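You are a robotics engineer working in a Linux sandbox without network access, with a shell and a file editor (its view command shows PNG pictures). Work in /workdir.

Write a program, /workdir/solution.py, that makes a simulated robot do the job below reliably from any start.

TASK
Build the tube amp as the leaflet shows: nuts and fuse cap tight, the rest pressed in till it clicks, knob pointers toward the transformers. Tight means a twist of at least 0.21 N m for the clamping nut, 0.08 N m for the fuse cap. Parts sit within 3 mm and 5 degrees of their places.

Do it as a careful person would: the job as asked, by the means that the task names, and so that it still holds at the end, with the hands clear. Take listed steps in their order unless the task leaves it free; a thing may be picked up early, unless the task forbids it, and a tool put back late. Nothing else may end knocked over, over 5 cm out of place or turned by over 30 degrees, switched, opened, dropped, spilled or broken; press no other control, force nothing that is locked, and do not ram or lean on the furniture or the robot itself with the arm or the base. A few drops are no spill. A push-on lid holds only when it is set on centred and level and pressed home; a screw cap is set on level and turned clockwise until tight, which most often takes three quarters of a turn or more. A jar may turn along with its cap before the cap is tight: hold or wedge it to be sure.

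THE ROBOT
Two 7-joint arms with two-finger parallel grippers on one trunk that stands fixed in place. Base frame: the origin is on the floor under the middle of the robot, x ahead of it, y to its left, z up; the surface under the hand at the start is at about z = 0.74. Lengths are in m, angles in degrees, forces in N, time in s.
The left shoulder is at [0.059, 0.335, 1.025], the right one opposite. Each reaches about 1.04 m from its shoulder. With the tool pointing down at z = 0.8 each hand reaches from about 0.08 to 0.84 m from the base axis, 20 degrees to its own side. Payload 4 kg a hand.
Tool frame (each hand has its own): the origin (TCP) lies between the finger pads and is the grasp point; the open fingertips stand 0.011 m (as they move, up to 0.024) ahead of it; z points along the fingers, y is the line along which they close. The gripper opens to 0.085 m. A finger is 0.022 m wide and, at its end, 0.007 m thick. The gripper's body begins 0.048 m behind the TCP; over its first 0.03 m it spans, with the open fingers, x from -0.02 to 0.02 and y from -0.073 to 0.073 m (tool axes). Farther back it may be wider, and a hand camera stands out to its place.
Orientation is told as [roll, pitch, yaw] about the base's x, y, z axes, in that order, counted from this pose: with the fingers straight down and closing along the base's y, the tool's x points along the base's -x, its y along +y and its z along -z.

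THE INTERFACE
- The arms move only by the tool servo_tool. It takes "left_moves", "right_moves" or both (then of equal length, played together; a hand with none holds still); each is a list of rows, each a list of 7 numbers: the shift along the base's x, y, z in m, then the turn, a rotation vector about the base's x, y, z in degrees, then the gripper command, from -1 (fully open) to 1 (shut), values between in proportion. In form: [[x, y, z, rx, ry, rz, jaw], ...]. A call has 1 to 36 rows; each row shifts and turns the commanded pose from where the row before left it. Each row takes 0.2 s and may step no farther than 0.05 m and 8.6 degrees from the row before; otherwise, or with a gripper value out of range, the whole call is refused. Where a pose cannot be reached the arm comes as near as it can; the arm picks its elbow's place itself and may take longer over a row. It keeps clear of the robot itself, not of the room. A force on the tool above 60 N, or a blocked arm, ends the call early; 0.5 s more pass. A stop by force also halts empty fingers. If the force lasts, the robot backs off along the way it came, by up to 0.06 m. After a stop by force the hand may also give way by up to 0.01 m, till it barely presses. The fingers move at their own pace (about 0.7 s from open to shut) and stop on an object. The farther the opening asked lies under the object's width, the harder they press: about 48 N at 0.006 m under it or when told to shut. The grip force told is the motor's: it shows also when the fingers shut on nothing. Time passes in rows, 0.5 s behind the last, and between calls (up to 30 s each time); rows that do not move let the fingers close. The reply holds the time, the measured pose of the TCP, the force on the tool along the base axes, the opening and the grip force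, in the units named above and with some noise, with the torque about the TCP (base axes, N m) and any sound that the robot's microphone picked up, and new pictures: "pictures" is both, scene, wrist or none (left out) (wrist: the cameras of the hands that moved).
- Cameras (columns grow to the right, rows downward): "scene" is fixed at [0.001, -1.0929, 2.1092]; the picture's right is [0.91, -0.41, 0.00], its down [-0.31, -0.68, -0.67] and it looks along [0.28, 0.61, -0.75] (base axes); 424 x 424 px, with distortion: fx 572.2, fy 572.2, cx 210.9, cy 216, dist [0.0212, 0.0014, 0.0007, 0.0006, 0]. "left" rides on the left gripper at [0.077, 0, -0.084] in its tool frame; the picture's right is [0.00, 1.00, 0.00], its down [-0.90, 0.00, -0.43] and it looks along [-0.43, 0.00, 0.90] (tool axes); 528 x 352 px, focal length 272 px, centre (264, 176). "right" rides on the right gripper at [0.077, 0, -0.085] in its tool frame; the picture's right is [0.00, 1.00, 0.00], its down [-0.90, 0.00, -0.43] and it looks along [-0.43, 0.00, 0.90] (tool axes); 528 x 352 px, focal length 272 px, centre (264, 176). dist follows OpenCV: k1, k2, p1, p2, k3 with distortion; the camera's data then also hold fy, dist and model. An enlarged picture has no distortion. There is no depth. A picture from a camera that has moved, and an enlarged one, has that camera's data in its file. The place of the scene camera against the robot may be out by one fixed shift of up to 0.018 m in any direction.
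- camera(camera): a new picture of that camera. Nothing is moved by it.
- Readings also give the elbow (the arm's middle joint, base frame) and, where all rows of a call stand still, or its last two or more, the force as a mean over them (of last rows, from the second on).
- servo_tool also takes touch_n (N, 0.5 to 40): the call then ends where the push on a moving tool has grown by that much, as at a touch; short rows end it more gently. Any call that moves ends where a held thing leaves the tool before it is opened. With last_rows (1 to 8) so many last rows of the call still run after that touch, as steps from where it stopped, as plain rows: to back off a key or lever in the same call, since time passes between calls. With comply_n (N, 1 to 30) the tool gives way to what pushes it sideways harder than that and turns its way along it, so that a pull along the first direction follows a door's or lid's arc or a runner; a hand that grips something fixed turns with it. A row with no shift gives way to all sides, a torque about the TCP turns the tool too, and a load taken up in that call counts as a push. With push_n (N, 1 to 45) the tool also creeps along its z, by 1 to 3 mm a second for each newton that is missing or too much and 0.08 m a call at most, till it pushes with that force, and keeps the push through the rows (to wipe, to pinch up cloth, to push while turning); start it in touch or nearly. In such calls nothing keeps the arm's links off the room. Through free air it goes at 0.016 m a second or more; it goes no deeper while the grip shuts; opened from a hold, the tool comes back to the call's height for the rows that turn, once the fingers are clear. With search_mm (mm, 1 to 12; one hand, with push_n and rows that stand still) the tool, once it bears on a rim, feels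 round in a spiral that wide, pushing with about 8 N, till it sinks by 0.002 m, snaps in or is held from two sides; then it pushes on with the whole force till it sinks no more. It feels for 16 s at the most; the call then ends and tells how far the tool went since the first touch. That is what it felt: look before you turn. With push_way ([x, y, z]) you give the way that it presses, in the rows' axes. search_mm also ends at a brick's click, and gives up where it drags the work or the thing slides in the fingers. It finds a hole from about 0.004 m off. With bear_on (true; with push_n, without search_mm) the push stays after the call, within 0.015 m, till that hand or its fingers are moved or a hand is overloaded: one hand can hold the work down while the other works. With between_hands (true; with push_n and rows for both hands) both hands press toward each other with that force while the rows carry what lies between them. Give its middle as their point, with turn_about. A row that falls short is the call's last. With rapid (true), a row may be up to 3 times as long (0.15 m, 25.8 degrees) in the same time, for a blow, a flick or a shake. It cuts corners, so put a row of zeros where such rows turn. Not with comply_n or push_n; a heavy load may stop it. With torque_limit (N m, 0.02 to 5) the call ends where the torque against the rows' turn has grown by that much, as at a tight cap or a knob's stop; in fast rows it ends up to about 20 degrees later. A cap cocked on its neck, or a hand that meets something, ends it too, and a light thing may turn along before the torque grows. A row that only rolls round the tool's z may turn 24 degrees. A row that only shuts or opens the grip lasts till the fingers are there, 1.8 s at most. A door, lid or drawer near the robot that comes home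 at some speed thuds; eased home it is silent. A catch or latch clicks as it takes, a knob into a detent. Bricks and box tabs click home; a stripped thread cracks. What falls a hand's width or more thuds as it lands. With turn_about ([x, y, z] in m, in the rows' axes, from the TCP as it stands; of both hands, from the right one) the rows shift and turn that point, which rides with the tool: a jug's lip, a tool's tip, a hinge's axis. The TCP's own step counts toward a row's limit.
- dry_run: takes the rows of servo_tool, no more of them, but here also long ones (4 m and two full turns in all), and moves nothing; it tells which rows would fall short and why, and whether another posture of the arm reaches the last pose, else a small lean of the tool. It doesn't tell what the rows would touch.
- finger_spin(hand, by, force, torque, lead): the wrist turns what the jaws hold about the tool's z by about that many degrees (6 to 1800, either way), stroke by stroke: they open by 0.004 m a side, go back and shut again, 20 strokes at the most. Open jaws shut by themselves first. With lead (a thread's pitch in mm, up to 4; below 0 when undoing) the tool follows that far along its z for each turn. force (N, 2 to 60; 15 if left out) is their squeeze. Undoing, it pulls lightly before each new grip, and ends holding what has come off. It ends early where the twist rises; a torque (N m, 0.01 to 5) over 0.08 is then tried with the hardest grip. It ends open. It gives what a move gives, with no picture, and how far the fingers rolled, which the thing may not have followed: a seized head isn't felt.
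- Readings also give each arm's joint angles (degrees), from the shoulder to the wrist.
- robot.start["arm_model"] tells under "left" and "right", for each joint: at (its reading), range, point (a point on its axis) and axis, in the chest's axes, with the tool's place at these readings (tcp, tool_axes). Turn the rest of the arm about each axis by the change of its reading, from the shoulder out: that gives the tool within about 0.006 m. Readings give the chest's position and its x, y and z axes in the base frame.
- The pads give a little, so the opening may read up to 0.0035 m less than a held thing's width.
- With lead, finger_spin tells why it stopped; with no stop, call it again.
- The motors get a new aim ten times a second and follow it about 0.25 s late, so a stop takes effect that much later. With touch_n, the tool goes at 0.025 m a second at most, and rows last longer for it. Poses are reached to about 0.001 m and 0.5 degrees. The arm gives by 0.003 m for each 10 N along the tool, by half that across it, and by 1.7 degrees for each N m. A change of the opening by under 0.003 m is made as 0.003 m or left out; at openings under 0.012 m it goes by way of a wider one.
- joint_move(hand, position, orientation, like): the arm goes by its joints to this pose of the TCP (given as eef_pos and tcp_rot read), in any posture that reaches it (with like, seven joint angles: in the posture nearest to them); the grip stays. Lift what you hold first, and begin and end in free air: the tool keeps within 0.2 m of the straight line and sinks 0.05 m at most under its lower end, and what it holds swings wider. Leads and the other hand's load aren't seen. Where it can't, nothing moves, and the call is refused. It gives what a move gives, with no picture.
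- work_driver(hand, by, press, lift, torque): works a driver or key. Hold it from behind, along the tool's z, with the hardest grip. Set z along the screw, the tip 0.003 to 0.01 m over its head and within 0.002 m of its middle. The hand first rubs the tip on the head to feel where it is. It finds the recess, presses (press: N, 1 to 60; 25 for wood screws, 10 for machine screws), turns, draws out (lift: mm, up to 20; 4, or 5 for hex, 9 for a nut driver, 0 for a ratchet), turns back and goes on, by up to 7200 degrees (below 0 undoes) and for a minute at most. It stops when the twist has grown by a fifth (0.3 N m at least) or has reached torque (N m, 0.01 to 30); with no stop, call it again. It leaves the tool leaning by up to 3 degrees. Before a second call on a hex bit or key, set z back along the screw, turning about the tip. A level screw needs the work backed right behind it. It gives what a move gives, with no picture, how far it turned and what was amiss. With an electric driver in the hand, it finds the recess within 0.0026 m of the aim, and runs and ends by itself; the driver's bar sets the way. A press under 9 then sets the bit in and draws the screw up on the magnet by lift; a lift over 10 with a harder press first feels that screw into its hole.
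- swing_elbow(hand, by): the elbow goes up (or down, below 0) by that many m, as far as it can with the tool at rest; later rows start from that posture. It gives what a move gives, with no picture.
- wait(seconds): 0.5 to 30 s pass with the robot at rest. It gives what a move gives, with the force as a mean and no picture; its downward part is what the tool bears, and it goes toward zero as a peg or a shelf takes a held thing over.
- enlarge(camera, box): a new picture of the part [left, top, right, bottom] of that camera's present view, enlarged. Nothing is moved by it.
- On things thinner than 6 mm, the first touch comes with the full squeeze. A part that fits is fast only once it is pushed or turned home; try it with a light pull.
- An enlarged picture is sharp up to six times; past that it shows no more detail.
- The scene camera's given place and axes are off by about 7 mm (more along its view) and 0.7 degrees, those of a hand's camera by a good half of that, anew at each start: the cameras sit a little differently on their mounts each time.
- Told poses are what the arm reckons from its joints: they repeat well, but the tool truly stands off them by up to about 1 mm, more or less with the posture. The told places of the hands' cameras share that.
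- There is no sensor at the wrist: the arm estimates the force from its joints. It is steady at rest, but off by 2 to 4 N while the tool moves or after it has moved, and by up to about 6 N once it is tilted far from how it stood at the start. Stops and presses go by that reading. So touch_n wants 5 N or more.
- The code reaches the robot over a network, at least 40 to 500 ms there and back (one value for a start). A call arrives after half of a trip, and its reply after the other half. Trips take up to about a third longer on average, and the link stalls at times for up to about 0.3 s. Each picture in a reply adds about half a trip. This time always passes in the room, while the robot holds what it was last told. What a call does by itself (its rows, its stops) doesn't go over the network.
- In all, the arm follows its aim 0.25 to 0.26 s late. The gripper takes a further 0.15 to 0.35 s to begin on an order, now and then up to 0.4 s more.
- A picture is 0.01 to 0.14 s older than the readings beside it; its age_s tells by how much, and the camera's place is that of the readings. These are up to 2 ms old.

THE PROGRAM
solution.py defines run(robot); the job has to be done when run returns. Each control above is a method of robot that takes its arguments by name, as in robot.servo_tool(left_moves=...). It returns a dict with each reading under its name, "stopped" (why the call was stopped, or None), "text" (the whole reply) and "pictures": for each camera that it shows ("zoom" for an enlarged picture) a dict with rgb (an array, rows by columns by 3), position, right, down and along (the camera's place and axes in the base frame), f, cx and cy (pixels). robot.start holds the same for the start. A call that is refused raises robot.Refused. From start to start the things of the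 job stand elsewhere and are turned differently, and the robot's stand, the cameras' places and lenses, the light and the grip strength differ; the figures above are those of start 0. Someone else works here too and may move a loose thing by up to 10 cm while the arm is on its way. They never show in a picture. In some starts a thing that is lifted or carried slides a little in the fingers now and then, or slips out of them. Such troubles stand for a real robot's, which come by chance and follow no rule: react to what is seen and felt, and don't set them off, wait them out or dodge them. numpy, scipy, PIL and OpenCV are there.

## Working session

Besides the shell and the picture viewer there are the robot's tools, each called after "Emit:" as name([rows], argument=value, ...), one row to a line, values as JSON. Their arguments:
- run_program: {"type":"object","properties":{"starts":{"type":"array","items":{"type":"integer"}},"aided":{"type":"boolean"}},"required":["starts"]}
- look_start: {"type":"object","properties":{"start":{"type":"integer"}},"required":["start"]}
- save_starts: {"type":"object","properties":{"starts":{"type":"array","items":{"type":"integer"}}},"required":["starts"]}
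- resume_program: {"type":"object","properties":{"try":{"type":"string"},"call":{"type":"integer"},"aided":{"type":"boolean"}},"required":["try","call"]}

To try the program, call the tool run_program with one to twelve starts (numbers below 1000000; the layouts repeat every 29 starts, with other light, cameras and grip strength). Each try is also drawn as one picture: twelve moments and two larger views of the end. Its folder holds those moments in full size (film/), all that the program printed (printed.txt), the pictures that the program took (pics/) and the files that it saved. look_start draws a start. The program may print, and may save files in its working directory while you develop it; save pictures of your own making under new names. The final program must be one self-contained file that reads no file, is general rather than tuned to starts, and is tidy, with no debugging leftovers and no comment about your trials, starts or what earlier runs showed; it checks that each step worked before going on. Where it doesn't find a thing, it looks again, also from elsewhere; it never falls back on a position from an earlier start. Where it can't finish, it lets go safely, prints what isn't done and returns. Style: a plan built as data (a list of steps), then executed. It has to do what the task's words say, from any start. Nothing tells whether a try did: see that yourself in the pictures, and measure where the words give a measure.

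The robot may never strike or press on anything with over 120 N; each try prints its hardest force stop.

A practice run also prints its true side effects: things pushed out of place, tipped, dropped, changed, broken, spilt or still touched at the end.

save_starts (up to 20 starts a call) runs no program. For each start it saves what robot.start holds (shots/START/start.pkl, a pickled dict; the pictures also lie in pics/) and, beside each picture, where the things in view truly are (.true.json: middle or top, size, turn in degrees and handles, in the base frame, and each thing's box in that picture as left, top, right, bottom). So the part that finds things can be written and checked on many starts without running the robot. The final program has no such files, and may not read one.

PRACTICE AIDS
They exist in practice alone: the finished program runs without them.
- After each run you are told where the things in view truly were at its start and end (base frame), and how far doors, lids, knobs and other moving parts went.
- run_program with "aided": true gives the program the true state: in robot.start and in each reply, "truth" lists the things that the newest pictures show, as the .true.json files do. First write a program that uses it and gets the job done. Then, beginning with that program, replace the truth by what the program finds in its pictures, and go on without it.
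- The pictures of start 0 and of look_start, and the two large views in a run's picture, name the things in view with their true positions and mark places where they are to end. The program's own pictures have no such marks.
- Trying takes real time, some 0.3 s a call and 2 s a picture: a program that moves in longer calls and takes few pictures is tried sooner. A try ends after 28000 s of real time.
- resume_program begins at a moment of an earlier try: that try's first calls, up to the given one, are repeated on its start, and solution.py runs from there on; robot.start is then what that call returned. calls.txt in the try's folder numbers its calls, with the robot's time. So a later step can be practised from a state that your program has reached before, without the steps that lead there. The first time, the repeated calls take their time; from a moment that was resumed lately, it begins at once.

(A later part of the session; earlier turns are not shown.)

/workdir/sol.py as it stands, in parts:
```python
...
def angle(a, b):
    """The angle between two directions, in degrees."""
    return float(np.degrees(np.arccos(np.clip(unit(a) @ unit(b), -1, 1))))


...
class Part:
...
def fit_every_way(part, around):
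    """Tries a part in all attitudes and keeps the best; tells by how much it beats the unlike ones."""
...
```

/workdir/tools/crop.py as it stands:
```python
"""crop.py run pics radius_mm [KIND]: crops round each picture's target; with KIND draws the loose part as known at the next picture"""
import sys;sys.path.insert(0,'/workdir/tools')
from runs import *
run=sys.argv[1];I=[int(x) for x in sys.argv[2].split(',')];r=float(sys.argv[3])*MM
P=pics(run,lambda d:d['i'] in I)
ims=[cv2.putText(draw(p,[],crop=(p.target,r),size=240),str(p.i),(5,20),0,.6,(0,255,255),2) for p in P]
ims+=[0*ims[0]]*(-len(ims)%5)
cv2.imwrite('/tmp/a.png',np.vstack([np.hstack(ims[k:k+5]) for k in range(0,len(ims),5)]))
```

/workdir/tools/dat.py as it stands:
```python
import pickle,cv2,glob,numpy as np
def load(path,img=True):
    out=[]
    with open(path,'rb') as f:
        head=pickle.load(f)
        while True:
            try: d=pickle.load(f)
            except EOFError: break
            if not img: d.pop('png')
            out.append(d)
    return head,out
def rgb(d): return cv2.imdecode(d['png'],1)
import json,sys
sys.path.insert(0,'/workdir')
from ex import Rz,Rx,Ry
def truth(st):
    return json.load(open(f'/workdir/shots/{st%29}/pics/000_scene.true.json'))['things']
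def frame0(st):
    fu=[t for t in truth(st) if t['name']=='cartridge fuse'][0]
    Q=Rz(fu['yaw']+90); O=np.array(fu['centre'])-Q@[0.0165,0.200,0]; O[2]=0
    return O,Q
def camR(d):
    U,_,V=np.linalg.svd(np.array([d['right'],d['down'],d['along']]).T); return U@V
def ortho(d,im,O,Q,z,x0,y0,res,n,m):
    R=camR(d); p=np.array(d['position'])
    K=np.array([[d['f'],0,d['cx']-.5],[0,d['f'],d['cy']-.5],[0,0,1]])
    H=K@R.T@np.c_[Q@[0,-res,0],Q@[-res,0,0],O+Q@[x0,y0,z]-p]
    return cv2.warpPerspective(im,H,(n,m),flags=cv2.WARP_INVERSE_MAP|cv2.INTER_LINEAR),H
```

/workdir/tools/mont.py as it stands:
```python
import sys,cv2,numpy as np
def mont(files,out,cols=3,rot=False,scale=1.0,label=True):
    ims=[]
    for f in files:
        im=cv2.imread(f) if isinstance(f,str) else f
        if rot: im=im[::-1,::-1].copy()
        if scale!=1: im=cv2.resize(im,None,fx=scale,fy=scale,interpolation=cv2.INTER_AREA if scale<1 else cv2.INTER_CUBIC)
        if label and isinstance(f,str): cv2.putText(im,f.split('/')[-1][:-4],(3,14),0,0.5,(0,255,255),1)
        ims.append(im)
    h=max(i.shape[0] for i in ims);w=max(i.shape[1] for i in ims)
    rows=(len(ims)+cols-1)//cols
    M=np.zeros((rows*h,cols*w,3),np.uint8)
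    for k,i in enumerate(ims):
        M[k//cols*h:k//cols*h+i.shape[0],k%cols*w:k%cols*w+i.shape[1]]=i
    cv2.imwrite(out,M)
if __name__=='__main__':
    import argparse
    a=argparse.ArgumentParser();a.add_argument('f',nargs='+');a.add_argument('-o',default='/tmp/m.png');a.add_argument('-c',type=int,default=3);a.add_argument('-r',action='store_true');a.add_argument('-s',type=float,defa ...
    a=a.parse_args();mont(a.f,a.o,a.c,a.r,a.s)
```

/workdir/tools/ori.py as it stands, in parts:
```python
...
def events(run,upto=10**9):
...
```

```bash
cd /workdir && cat tools/ed.py && cat tools/mock.py && cat tools/plantest.py && grep -hE "^The .*:" runs/01[567]_start*/log.txt | sort | uniq -c | sort -rn | head -30
```

```text
def sub(f,a,b):
    s=open(f).read();assert s.count(a)==1,(f,a,s.count(a));open(f,'w').write(s.replace(a,b))
"""mock.py layouts [fault rate] [seed]: job logic and routes against an ideal robot"""
from plantest import *
import sol,traceback
class World:
    class Refused(Exception): pass
    def __init__(s,path,rate,seed):
        s.start=dict(pickle.load(open('/workdir/shots/0/start.pkl','rb')));s.r=dict(s.start);s.rate=rate;s.rng=np.random.default_rng(seed)
        s.parts=[Part(KEY[o['k']],o['pose']) for o in L[path]];s.rng.shuffle(s.parts);s.held=None;s.latched=set();s.t=0;s.n=0;s.out=[]
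    def fault(s,k=1): return s.rng.random()<s.rate*k
    def set(s,h,tool,q=None,text='',stopped=None):
        arm=s.b.arms[h=='right'];s.n+=1
        if q is None:
            F=arm.linkage.postures(tool)
            if F is None: s.out.append('UNREACH');q=arm.joints
            else: q=F[abs(F-arm.joints).sum(1).argmin()]
        s.r.update({h+'_eef_pos':tool.p,h+'_tcp_rot':Rotation.from_matrix(tool.R@DOWN).as_euler('xyz',degrees=True),h+'_joint angles':q,'text':text,'stopped':stopped})
        if s.held and s.held[2]==h: s.held[0].pose=tool@s.held[1]
        return s.r
    def throw(s,p):
        for _ in range(500):
            up=Z if p.kind not in SLENDER and s.rng.random()<.6 else X
            q=s.b.frame.inner(p.pose.p)+s.rng.uniform(-.1,.1,3)*(1+_/100);q[2]=MAT_LEVEL-(p.kind.skin[:,:3]@up).min()
            pose=s.b.frame@Pose(q,turn(Z,s.rng.uniform(0,360))@axes(up,Y).T)
            G=Group([(s.b.fixtures(),Pose())]+[(o.kind.body,o.pose) for o in s.parts if o is not p])
            if -.19<q[0]<.13 and abs(q[1])<.36 and clearance(G,carried(p.kind.skin,pose))>.002: p.pose=pose;s.out.append(f'<{(q[:2]*1e3).round()}>');return
    def joint_move(s,hand,position,orientation,like):
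        if s.fault(.05): raise s.Refused('no')
        s.t+=.7+abs(like-s.r[hand+'_joint angles']*np.ones(7)).max()/19
        r=s.set(hand,Pose(position,Rotation.from_euler('xyz',orientation,degrees=True).as_matrix()@DOWN),np.array(like))
        if s.held and s.fault(.4): s.throw(s.held[0]);s.held=None;r[hand+'_width']=0;r['stopped']='left the tool'
        return r
    def servo_tool(s,left_moves=None,right_moves=None,**o):
        h='left' if left_moves else 'right';rows=np.array(left_moves or right_moves);arm=s.b.arms[h=='right'];tool=arm.tool;s.t+=.2*len(rows)+.6
        G=Group([(s.b.obstacles(s.b.loose),Pose())]);worst=1
        for r in rows:
            tool=Pose(tool.p+r[:3],cv2.Rodrigues(np.radians(r[3:6]))[0]@tool.R)
            c=clearance(G,carried(hand_balls(round(arm.opening,3)),tool))
            if c<worst: worst,wt=c,tool
        if worst<-.001:
            sp=carried(hand_balls(round(arm.opening,3)),wt);d=[(sh.distance(po.inner(sp[:,:3]))-sp[:,3]) for sh,po in G.members];k=np.argmin([x.min() for x in d])
            s.out.append(f'HIT{worst*1e3:.0f}@{sys._getframe(3).f_code.co_name}:{(s.b.frame.inner(G.middles[k])*1e3).round()}ball{(hand_balls(round(arm.opening,3))[d[k].argmin()]*1e3).round()}')
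        w=(1-rows[-1,6])/2*FULL_OPENING
        if s.held and w>.003: s.held=None
        if w<.001 and not s.held and arm.opening>.003 and s.grasp and np.linalg.norm(s.grasp[0].pose.p-s.grasp[1].part.pose.p)<.005:
            s.held=(s.grasp[0],tool.inverse()@s.grasp[0].pose,h,s.grasp[1].hold.width);s.grasp=None
        s.r[h+'_width']=s.held[3]-.0007 if s.held else w
        return s.set(h,tool)
    def wait(s,seconds): s.r.update(text='',stopped=None);s.t+=1;return s.r
    def finger_spin(s,hand,**k): s.held=None;s.r.update(text='',stopped='rose to the torque' if s.rng.random()<.6 else None);s.t+=50;return s.r
    def enlarge(s,camera,box):
        e=s.b.arms[camera=='right'].tool@CAMERA;k=528/(box[2]-box[0]);s.pics+=1
        return dict(text='',pictures=dict(zoom=dict(rgb=np.zeros((352,528,3),np.uint8),f=272*k,cx=(264-box[0])*k,cy=(176-box[1])*k,position=e.p,right=e.R[:,0],down=e.R[:,1],along=e.z)))
def run(path,rate,seed):
    W=World(path,rate,seed);B=Builder(W);b=W.b=B.bench;W.grasp=None;W.pics=0
    b.frame=CAL[path][0];b.leaflet=LEAF[path];b.active=b.arms[0]
    for a in b.arms: a.chassis=b.frame
    def study(pictures):
        fx=b.fixtures();vis=lambda p:[q for q in pictures if Lookout.in_view(p,q,fx)]
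        new=[Part(p.kind,p.pose,W.rng.uniform(.6,1),.6,9,vis(p)) for p in W.parts if vis(p) and all(np.linalg.norm(p.pose.p-m.pose.p)>.006 or m.kind is not p.kind for m in b.mounted)]
        b.loose=[p for p in b.loose if len(vis(p))<2 and not any(overlap(p,n) for n in new)]+new
    B.lookout.study=study
    def fit_part(kind,guess,*a,**k):
        c=[p for p in W.parts if p.kind is kind and np.linalg.norm(p.pose.p-guess.p)<.008]
        return Fit(c[0].pose,.6,100,0) if c else Fit(guess.shifted(.01*X),.1,100,0)
    sol.fit_part=fit_part;sol.fit_solid=lambda solid,pose,*a,**k:Fit(pose,.6,100,0)
    def lower(arm,goal,beyond=0): arm.slide(goal,touch_n=7)
    def press(arm,force,floor):
        if force>30 and W.rng.random()<(.3 if force<40 else .9): arm.sounds.append('snap')
    Arm.lower,Arm.press=lower,press
    ap=B.approach
    def approach(m):
        W.out.append(f"{'' if m.part.kind is step.kind else '('+m.part.kind.name+')'}{m.arm.side[0]}{lean(m)}{'F' if m.final else 'S' if m.goal.z[2]>.9 else 'L'}{m.cost:.0f}")
        r=ap(m);p=min((p for p in W.parts if p.kind is m.part.kind),key=lambda p:np.linalg.norm(p.pose.p-m.part.pose.p));W.grasp=p,m
        if not m.hold.width: p.pose=m.goal;W.grasp=None
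        if W.fault(): W.throw(p)
        return r
    B.approach=approach;sol.print=lambda x:W.out.append('{'+x.split(': ')[1][:34]+'}')
    t0=time.time();B.lookout.survey_bench();res=[f'missing {[k.name for k in KINDS if b.missing(k)]}']*any(map(b.missing,KINDS))
    for i,step in enumerate(PLAN):
        W.out=[];t1=time.time()
        try: B.do(step)
        except Trouble: W.out.append('FAILED');B.leave(step)
        if len(W.out)>2 or any(o[0] in '{FHU' for o in W.out) or time.time()-t1>20: res.append(f'{i}:{step.kind.name.split()[-1]} '+' '.join(W.out)+f' [{time.time()-t1:.0f}s]')
    B.leave(step);print(stno(path),f'{time.time()-t0:.0f}s t{W.t:.0f} n{W.n} p{W.pics}',' | '.join(res),flush=True)
if __name__=='__main__':
    for n in sys.argv[1].split(','): run([p for p in CAL if stno(p)==int(n)][0],float((sys.argv+[0])[2]),int((sys.argv+[0,0])[3])*100+int(n))
from vis import *
L=pickle.load(open('/workdir/labels.pkl','rb'));LEAF=pickle.load(open('/workdir/leaf.pkl','rb'))
class R: pass
def bench_of(path):
    r=R();r.start=pickle.load(open('/workdir/shots/0/start.pkl','rb'));b=Bench(r)
    b.frame=CAL[path][0];b.leaflet=LEAF[path];b.loose=[Part(KEY[o['k']],o['pose']) for o in L[path]]
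    for a in b.arms: a.joints=PARKED.copy()
    return b
def lean(m): return 'R' if m.hold.width==0 else 'E' if abs(m.hold.tool.R[2,1])>.5 else f"{angle(m.hold.tool.z,-Z):.0f}"
if __name__=='__main__':
  for path in CAL:
    if len(sys.argv)>1 and str(stno(path)) not in sys.argv[1].split(','): continue
    b=bench_of(path);out=[];t0=time.time()
    for step in PLAN:
        c=[p for p in b.loose if p.kind is step.kind];part=c[-int(len(sys.argv)>2)];s=step.kind.name.split()[-1][:5] if step.kind not in(SMALL_TUBE,POWER_TUBE,RECTIFIER) else step.kind.name[:5];s+=':';t1=time.time()
        for k in range(5):
            m=Planner(b,part,step).next_move()
            if m is None: s+='NONE ';break
            b.active=m.arm;m.arm.joints=m.posture
            s+=f"{'' if m.part is part else '('+m.part.kind.name+')'}{m.arm.side[0]}{lean(m)}{'F' if m.final else 'S' if m.goal.z[2]>.9 else 'L'}{m.cost:.0f} ";m.part.pose=m.goal
            if m.final: break
        if time.time()-t1>8: s+=f'[{time.time()-t1:.0f}s] '
        part.pose=b.frame@step.seat;b.loose.remove(part);b.mounted.append(part)
        if k or m is None or m.cost>13 or '[' in s: out.append(s)
    print(stno(path),f'{time.time()-t0:.0f}s',''.join(out),flush=True)
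     11 The can capacitor: it does not go into its place.
      9 The small tube: it does not go into its place.
      9 The lamp jewel: it does not click.
      7 The small tube: it does not click.
      5 The clamping nut: it slipped out of the fingers.
      5 The can capacitor: the fingers met something on their way.
      4 The tube shield: it does not click.
      4 The small tube: it does not stand in its place.
      4 The pointer knob: the fingers met something on their way.
      3 The pointer knob: it does not stand in its place.
      3 The lamp jewel: it does not stand in its place.
      3 The fuse: test drop.
      2 The ring transformer: it slipped out of the fingers.
      2 The lamp jewel: the fingers did not close on it.
      2 The lamp jewel: it does not go into its place.
      2 The fuse: stopped in row 1 (left hand): the held thing left the tool; the commanded pose is now the measured one.
      2 The clamping nut: stopped (right hand): the held thing left the tool; the commanded pose is now the measured one.
      2 The clamping nut: it does not get tight.
      2 The can capacitor: it does not stand in its place.
      1 The tube shield: it slipped out of the fingers.
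      1 The ring transformer: the fingers did not close on it.
      1 The rectifier tube: the fingers met something on their way.
      1 The fuse: the fingers did not close on it.
      1 The fuse: stopped in row 1 (right hand): the force on the tool passed its limit at 60 N (the readings are from after the stop); the commanded pose is now the measured one.
      1 The clamping nut: the fingers did not close on it.
      1 The clamping nut: it does not stand in its place.
      1 The clamping nut: it does not go into its place.
      1 The can capacitor: it does not click.
      1 The bridging link: the fingers met something on their way.
      1 The bridging link: the fingers did not close on it.
```

```bash
cd /workdir && awk '/=== step 8 /,/=== step 10 /' runs/017_start35/log.txt | grep -vE "^#|home|chassis" | cut -c1-200 | head -80; cat tools/ori.py; cat tools/vis.py
```

```text
=== step 8 lamp jewel call 528 t 1396 cpu 121 pic142 real 3835
  inspect pic143 lamp jewel [-231.  -129.1  -53.1] tilt 90 az 1 sup 0.77 sure 7.7 n2
  move lamp jewel right lean 90 cost 23.9 stage open 28 goal [-145.   65.  -40.] up 0 cpu 129
  load pic145 True [0.25, 0.22, 0.59, 0.43] 40 [ 0. -0. -0.] [ 0. -0. -0.]
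  inspect pic147 lamp jewel [-142.5   63.4  -40.7] tilt 14 az -32 sup 0.45 sure 7.4 n2
  move lamp jewel right lean 0 cost 3.3 seat open 28 goal [-60.   0.   8.] up 1 cpu 130
  load pic149 True [0.57, 0.54, 0.42, 0.33] 40 [-3.3 -0.  -1.5] [0.  1.2 0. ]
  seen pic152 [3.6 1.6 1.7] tilt 0.0 spin -0.1 sup 0.19
  seen pic153 [ 4.  -1.2  5.9] tilt 7.1 spin -0.0 sup 0.13
  seen pic154 [ 3.8 -0.4  6.6] tilt 9.9 spin 0.1 sup 0.14
The lamp jewel: it does not stand in its place.
  inspect pic158 lamp jewel [-70.7   9.2   7.2] tilt 109 az -175 sup 0.58 sure 3.9 n3
  move lamp jewel right lean 60 cost 26.7 stage open 28 goal [-145.   65.  -40.] up 0 cpu 133
  load pic160 True [0.7, 0.69, 0.67, 0.64] 40 [-2.5 -0.  -0.4] [-0. -2. -0.]
  inspect pic162 lamp jewel [-144.6   66.9  -36.4] tilt 4 az -17 sup 0.55 sure 7.8 n2
  move lamp jewel right lean 0 cost 2.0 seat open 28 goal [-60.   0.   8.] up 1 cpu 134
  load pic164 True [0.33, 0.34, 0.28, 0.42] 40 [ 5.  -0.   0.4] [0.  1.1 0. ]
  load pic166 True [0.31, 0.29, 0.6, 0.52] 40 [-0.  0.  0.] [0. 0. 0.]
The lamp jewel: it does not go into its place.
  load pic168 True [0.31, 0.31, 0.61, 0.52] 40 [ 0.  0. -0.] [-0. -0. -0.]
  inspect pic170 lamp jewel [-143.5   65.7  -39.6] tilt 16 az -90 sup 0.54 sure 6.4 n2
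  move lamp jewel right lean 0 cost 3.5 seat open 28 goal [-60.   0.   8.] up 1 cpu 136
The lamp jewel: the fingers did not close on it.
  inspect pic173 lamp jewel [-143.5   65.2  -38.9] tilt 20 az -166 sup 0.50 sure 6.2 n2
  move lamp jewel right lean 0 cost 3.6 seat open 28 goal [-60.   0.   8.] up 1 cpu 137
The lamp jewel: the fingers did not close on it.
  inspect pic176 lamp jewel [-143.9   65.8  -39.7] tilt 19 az -149 sup 0.56 sure 5.6 n2
  move lamp jewel right lean 0 cost 4.9 seat open 28 goal [-60.   0.   8.] up 1 cpu 138
  load pic178 True [0.3, 0.3, 0.21, 0.25] 40 [ 0.9 -0.2 -4.6] [0.  0.6 0. ]
  seen pic181 [-4.6 -3.3  2.8] tilt 0.0 spin 0.0 sup 0.07
  seen pic182 [ 4.7 -0.   6.3] tilt 4.5 spin -0.0 sup 0.18
  seen pic183 [2.2 2.9 0.9] tilt 0.0 spin 0.1 sup 0.22
The lamp jewel: it does not stand in its place.
  inspect pic187 lamp jewel [-51.6  12.4   7.3] tilt 6 az -150 sup 0.56 sure 2.8 n3
  move lamp jewel right lean 0 cost 6.2 seat open 28 goal [-60.   0.   8.] up 1 cpu 141
  load pic189 True [0.33, 0.35, 0.35, 0.33] 40 [ 0.  0. -0.] [-0.  0. -0.]
  seen pic192 [5.  0.1 6.2] tilt 0.0 spin 0.0 sup 0.15
  seen pic193 [ 2.8 -2.6  0.3] tilt 0.0 spin -0.1 sup 0.19
  seen pic194 [ 3.7 -2.1  0.8] tilt 8.5 spin -0.0 sup 0.11
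The lamp jewel: it does not stand in its place.
  inspect pic196 lamp jewel [-75.1  -5.4   7.4] tilt 60 az -120 sup 0.57 sure 5.1 n2
  move lamp jewel right lean 45 cost 12.8 stage open 28 goal [-145. -115.  -40.] up 1 cpu 144
  load pic198 True [0.23, 0.47, 0.46, 0.4] 40 [-0.  0.  0.] [ 0. -0. -0.]
  inspect pic200 lamp jewel [-148.6 -106.8  -40.4] tilt 0 az 135 sup 0.78 sure 9.7 n2
  move lamp jewel right lean 0 cost 2.4 seat open 28 goal [-60.   0.   8.] up 1 cpu 146
  load pic202 True [0.31, 0.3, 0.64, 0.56] 40 [0. 0. 0.] [0. 0. 0.]
  seen pic205 [-0.1 -0.5  0.7] tilt 0.0 spin 0.0 sup 0.81
  top lamp jewel [577.2 -30.7 840.6]
=== step 9 bridging link call 839 t 1952 cpu 147 pic206 real 5512
  inspect pic207 bridging link [   6.6 -174.4  -42.1] tilt 87 az -8 sup 0.64 sure 6.6 n2
  inspect pic209 bridging link [   6.8 -174.3  -42.3] tilt 87 az -9 sup 0.66 sure 7.1 n2
  move None
Traceback (most recent call last):
  File "/workdir/dev.py", line 112, in run
    try: b.do(sol.PLAN[i])
         ~~~~^^^^^^^^^^^^^
  File "/workdir/dev.py", line 33, in g
    r=f(self,*a,**k)
  File "/workdir/sol.py", line 2196, in do
    raise Trouble(f"the {step.kind.name} could not be mounted")
sol.Trouble: the bridging link could not be mounted

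FAILED 9 bridging link
=== step 10 pointer knob call 852 t 1972 cpu 148 pic210 real 5549
import sys;sys.path.insert(0,'/workdir/tools')
from runs import *
L={stno(k)%29:v for k,v in pickle.load(open('/workdir/labels.pkl','rb')).items()}
n=60;k=np.arange(n);zz=1-(2*k+1)/n;DIRS=np.vstack([[Z,-Z],np.column_stack([np.sqrt(1-zz**2)*np.cos(k*2.39996),np.sqrt(1-zz**2)*np.sin(k*2.39996),zz])])
def events(run,upto=10**9):
    ev=[(int(m[1]),m[2],nums(m[3]),nums(m[4])) for l in lines(run) if (m:=re.match(r'  inspect pic(\d+) ([a-z ]+) \[(.*)\](.*)',l))]
    P={p.i:p for p in pics(run,lambda d:d['by']=='inspect' and d['i']<=upto)}
    for i,name,pos,(tilt,az,sup,sure,nv) in ev:
        if i>upto: break
        V=[P[i]]
        while V[0].i-1 in P and len(V)<4 and np.linalg.norm(P[V[0].i-1].target-P[i].target)<.03: V.insert(0,P[V[0].i-1])
        f=P[i].frame;kind=[k for k in KINDS if k.name==name][0]
        pose=f@Pose(pos*MM,turn(Z,az)@turn(Y,tilt))
        ar=Group([(CHASSIS,f),(FITTINGS,f)]+[(o.kind.body,o.pose) for o in P[i].mounted+P[i].loose if .015<np.linalg.norm(o.pose.p-pose.p)<.15])
        T=[o['pose'] for o in L[stno(run)%29] if KEY[o['k']] is kind and np.linalg.norm(o['pose'].p-pose.p)<.005]
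        yield i,kind,pose,V,ar,T[0] if T else None,sure
if __name__=='__main__':
  for run in sys.argv[1:]:
    for i,kind,pose,V,ar,T,sure in events(run,400):
        if kind in(FUSE,LINK): continue
        t=time.time();shape=KNOB.body if kind is KNOB else kind.look
        def go(g):
            f=fit_solid(shape,g,V,[3,3,3,9,9,.01],5*MM,ar);return fit_solid(shape,f.pose,V,[1,1,1,3,3,.01],2*MM,ar)
        f0=go(pose);F=[go(Pose(pose.p,axes(d))) for d in [*DIRS,-pose.z]]
        fl=max([f for f in F if angle(f.pose.z,f0.pose.z)>160] or [F[-1]],key=lambda f:f.support);ot=max([f for f in F if 6<angle(f.pose.z,f0.pose.z)<=160],key=lambda f:f.support)
        d=lambda f:f'{f.support:.2f}/{f.points} t{angle(f.pose.z,Z):.0f}'
        if max(fl.support,ot.support)>f0.support-.03 and (kind is not TRANSFORMER or ot.support>f0.support-.03) or T and 4<angle(T.z,pose.z)<176:
            print(run[-2:],i,kind.name.split()[-1],f'err {angle(T.z,pose.z):.0f}>{angle(T.z,f0.pose.z):.0f}' if T else '','sure',sure,'|',d(f0),'| flip',d(fl),'| other',d(ot),f'a{angle(ot.pose.z,f0.pose.z):.0f} {time.time()-t:.1f}s',flush=True)
import sys,pickle,glob,json,time,cv2,numpy as np
sys.path.insert(0,'/workdir');sys.path.insert(0,'/workdir/tools')
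from sol import *
import dat,ex
from mont import mont
_u,_,_v=np.linalg.svd(ex.CAMR); CAM=Pose([0.076,0.0003,-0.0845],_u@_v)
def pics_of(path,mounts=None,tags=None):
    h,D=dat.load(path); out=[]; last={}
    for i,d in enumerate(D):
        if 'tp' in d: last[d['hand']]=d
        if tags and d['tag'] not in tags: continue
        l=last[d['hand']]; d['rgb']=dat.rgb(d); del d['png']
        p=Picture(d,d['hand'],Pose(l['tp'],ex.rpy2R(l['trot'])),l['width'],mounts[d['hand']] if mounts else Pose())
        p.tag=d['tag']; p.i=i; p.joints=l['joints']; out.append(p)
    return out
def draw(pic,items,k=2,around=None,crop=None,size=None,gain=1):
    im=pic.rgb[...,::-1]
    if gain!=1: im=np.clip(im*gain,0,255).astype(np.uint8)
    o=np.zeros(2)
    if crop is not None:
        c=pic.pixels(crop[0]); r=crop[1]*pic.f/pic.eye.inner(crop[0])[2]; k=size/(2*r); o=c-r+.5
        im=cv2.warpAffine(im,np.array([[k,0,-(o[0]-.5)*k-.5],[0,k,-(o[1]-.5)*k-.5]]),(size,size),flags=cv2.INTER_CUBIC)
    else: im=cv2.resize(im,None,fx=k,fy=k,interpolation=cv2.INTER_CUBIC)
    for it in items:
        solid,pose=it[:2]; col=it[2] if len(it)>2 else (0,255,0)
        t=trace_solid(pic,solid,pose,.001,around)
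        for q,s in zip((pic.pixels(t.points)+.5-o)*k-.5,t.support()):
            cv2.circle(im,(int(q[0]*16),int(q[1]*16)),13,col if s>.25 else (255,0,255),-1,cv2.LINE_AA,4)
    return im
def stno(path): return int(path.split('start')[-1].split('/')[0])
CAL=pickle.load(open('/workdir/cal.pkl','rb'))
def run_pics(path,tags=('wide','zoom','cal','calz','ov')): return pics_of('/workdir/'+path,CAL[path][1],tags)
def side_view(pic,pose,w,h,res=.0002):
    """image of the plane through the part's axis (horizontal in the image), facing the camera"""
    up=unit(np.cross(pic.eye.p-pose.p,pose.z))
    a,b=np.meshgrid((np.arange(w)-w/2+.5)*res,(h/2-.5-np.arange(h))*res)
    uv=pic.pixels(pose.p+a[...,None]*pose.z+b[...,None]*up).astype(np.float32)
    return cv2.remap(pic.rgb,uv,None,cv2.INTER_CUBIC)[...,::-1].copy()
def grid(im,res=.2,z0=0):
    h,w=im.shape[:2]; o=im.copy()
    for z in range(-100,101,5):
        x=int(w/2+(z-z0)/res); cv2.line(o,(x,0),(x,h),(0,255,255) if z%10==0 else (255,255,0),1)
        y=int(h/2+z/res); cv2.line(o,(0,y),(w,y),(0,255,255) if z%10==0 else (255,255,0),1)
    o=cv2.addWeighted(im,.8,o,.2,0)
    for z in range(-100,101,10): cv2.putText(o,str(z),(int(w/2+(z-z0)/res)-8,10),0,.35,(0,0,255),1)
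    return o
KEY=dict(zip('transformer fuse nut cap capacitor jewel link knob small shield power rectifier'.split(),KINDS))
def pick(P,c,around,n=8,margin=20):
    V=[p for p in P if p.shows(c[None],margin)[0] and not around.hides(c[None]+Z*.005,p.eye.p)[0] and angle(p.eye.p-c,Z)<62]
    out=[]
    while V and len(out)<n:
        sc=[np.linalg.norm(p.eye.p-c)/p.f/MM*(1+2*sum(np.exp(-(angle(p.eye.p-c,o.eye.p-c)/20)**2) for o in out)) for p in V]
        out.append(V.pop(int(np.argmin(sc))))
    return out
```

```bash
cd /workdir && cat > tools/ori3.py <<'E'
from ori import *
for run in sys.argv[1:]:
    n=0;T=0;unsure=0
    for i,kind,pose,V,ar,Tr,sure in events(run,400):
        p=Part(kind,pose,1,.5,sure,V[-3:]);t=time.process_time();lead=fit_every_way(p,ar);T+=time.process_time()-t;n+=1
        ch=angle(p.pose.z,pose.z)
        if kind not in REVERSIBLE and (lead<=.05 or ch>4) or kind in REVERSIBLE and 4<ch<176 or Tr and 4<angle(Tr.z,p.pose.z)<176:
            print(run[-2:],i,kind.name.split()[-1],f'tilt {angle(pose.z,Z):.0f}>{angle(p.pose.z,Z):.0f} ch {ch:.0f} sup {p.support:.2f} lead {lead:.2f} sure {sure}',f'err {angle(Tr.z,p.pose.z):.0f}' if Tr else '',flush=True)
    print(run,n,f'{T/n:.1f}s each')
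E
cd tools && export OMP_NUM_THREADS=1 OPENBLAS_NUM_THREADS=1 && (python3 ori3.py 017_start35 017_start32 016_start1 > /tmp/o1 2>&1 & python3 ori3.py 017_start43 017_start45 017_start49 016_start4 > /tmp/o2 2>&1; wait; cat /tmp/o1 /tmp/o2); python3 crop.py 017_start35 142,143,145,146,147,149,157,158,160,161,162,164,169,170,178,186,187,189,195,196 22
```

```text
35 115 nut tilt 81>90 ch 171 sup 0.54 lead 0.14 sure 3.8 
35 119 nut tilt 10>179 ch 171 sup 0.54 lead 0.04 sure 9.3 
35 126 nut tilt 7>179 ch 174 sup 0.73 lead 0.11 sure 2.7 
35 147 jewel tilt 14>92 ch 106 sup 0.72 lead 0.17 sure 7.4 
35 158 jewel tilt 109>120 ch 11 sup 0.69 lead 0.13 sure 3.9 
35 162 jewel tilt 4>90 ch 94 sup 0.74 lead 0.16 sure 7.8 
35 170 jewel tilt 16>90 ch 104 sup 0.66 lead 0.04 sure 6.4 
35 173 jewel tilt 20>90 ch 86 sup 0.71 lead 0.13 sure 6.2 
35 176 jewel tilt 19>90 ch 92 sup 0.71 lead 0.12 sure 5.6 
35 187 jewel tilt 6>91 ch 89 sup 0.75 lead 0.12 sure 2.8 
35 196 jewel tilt 60>90 ch 33 sup 0.75 lead 0.16 sure 5.1 
017_start35 36 1.5s each
017_start32 21 1.6s each
016_start1 4 1.3s each
017_start43 19 1.5s each
017_start45 24 1.6s each
49 195 tube tilt 96>96 ch 0 sup 0.59 lead 0.30 sure 8.8 err 7
49 209 tube tilt 87>87 ch 0 sup 0.50 lead 0.27 sure 8.9 err 6
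49 212 tube tilt 87>87 ch 0 sup 0.48 lead 0.24 sure 10.4 err 6
017_start49 28 1.6s each
016_start4 4 1.2s each
```

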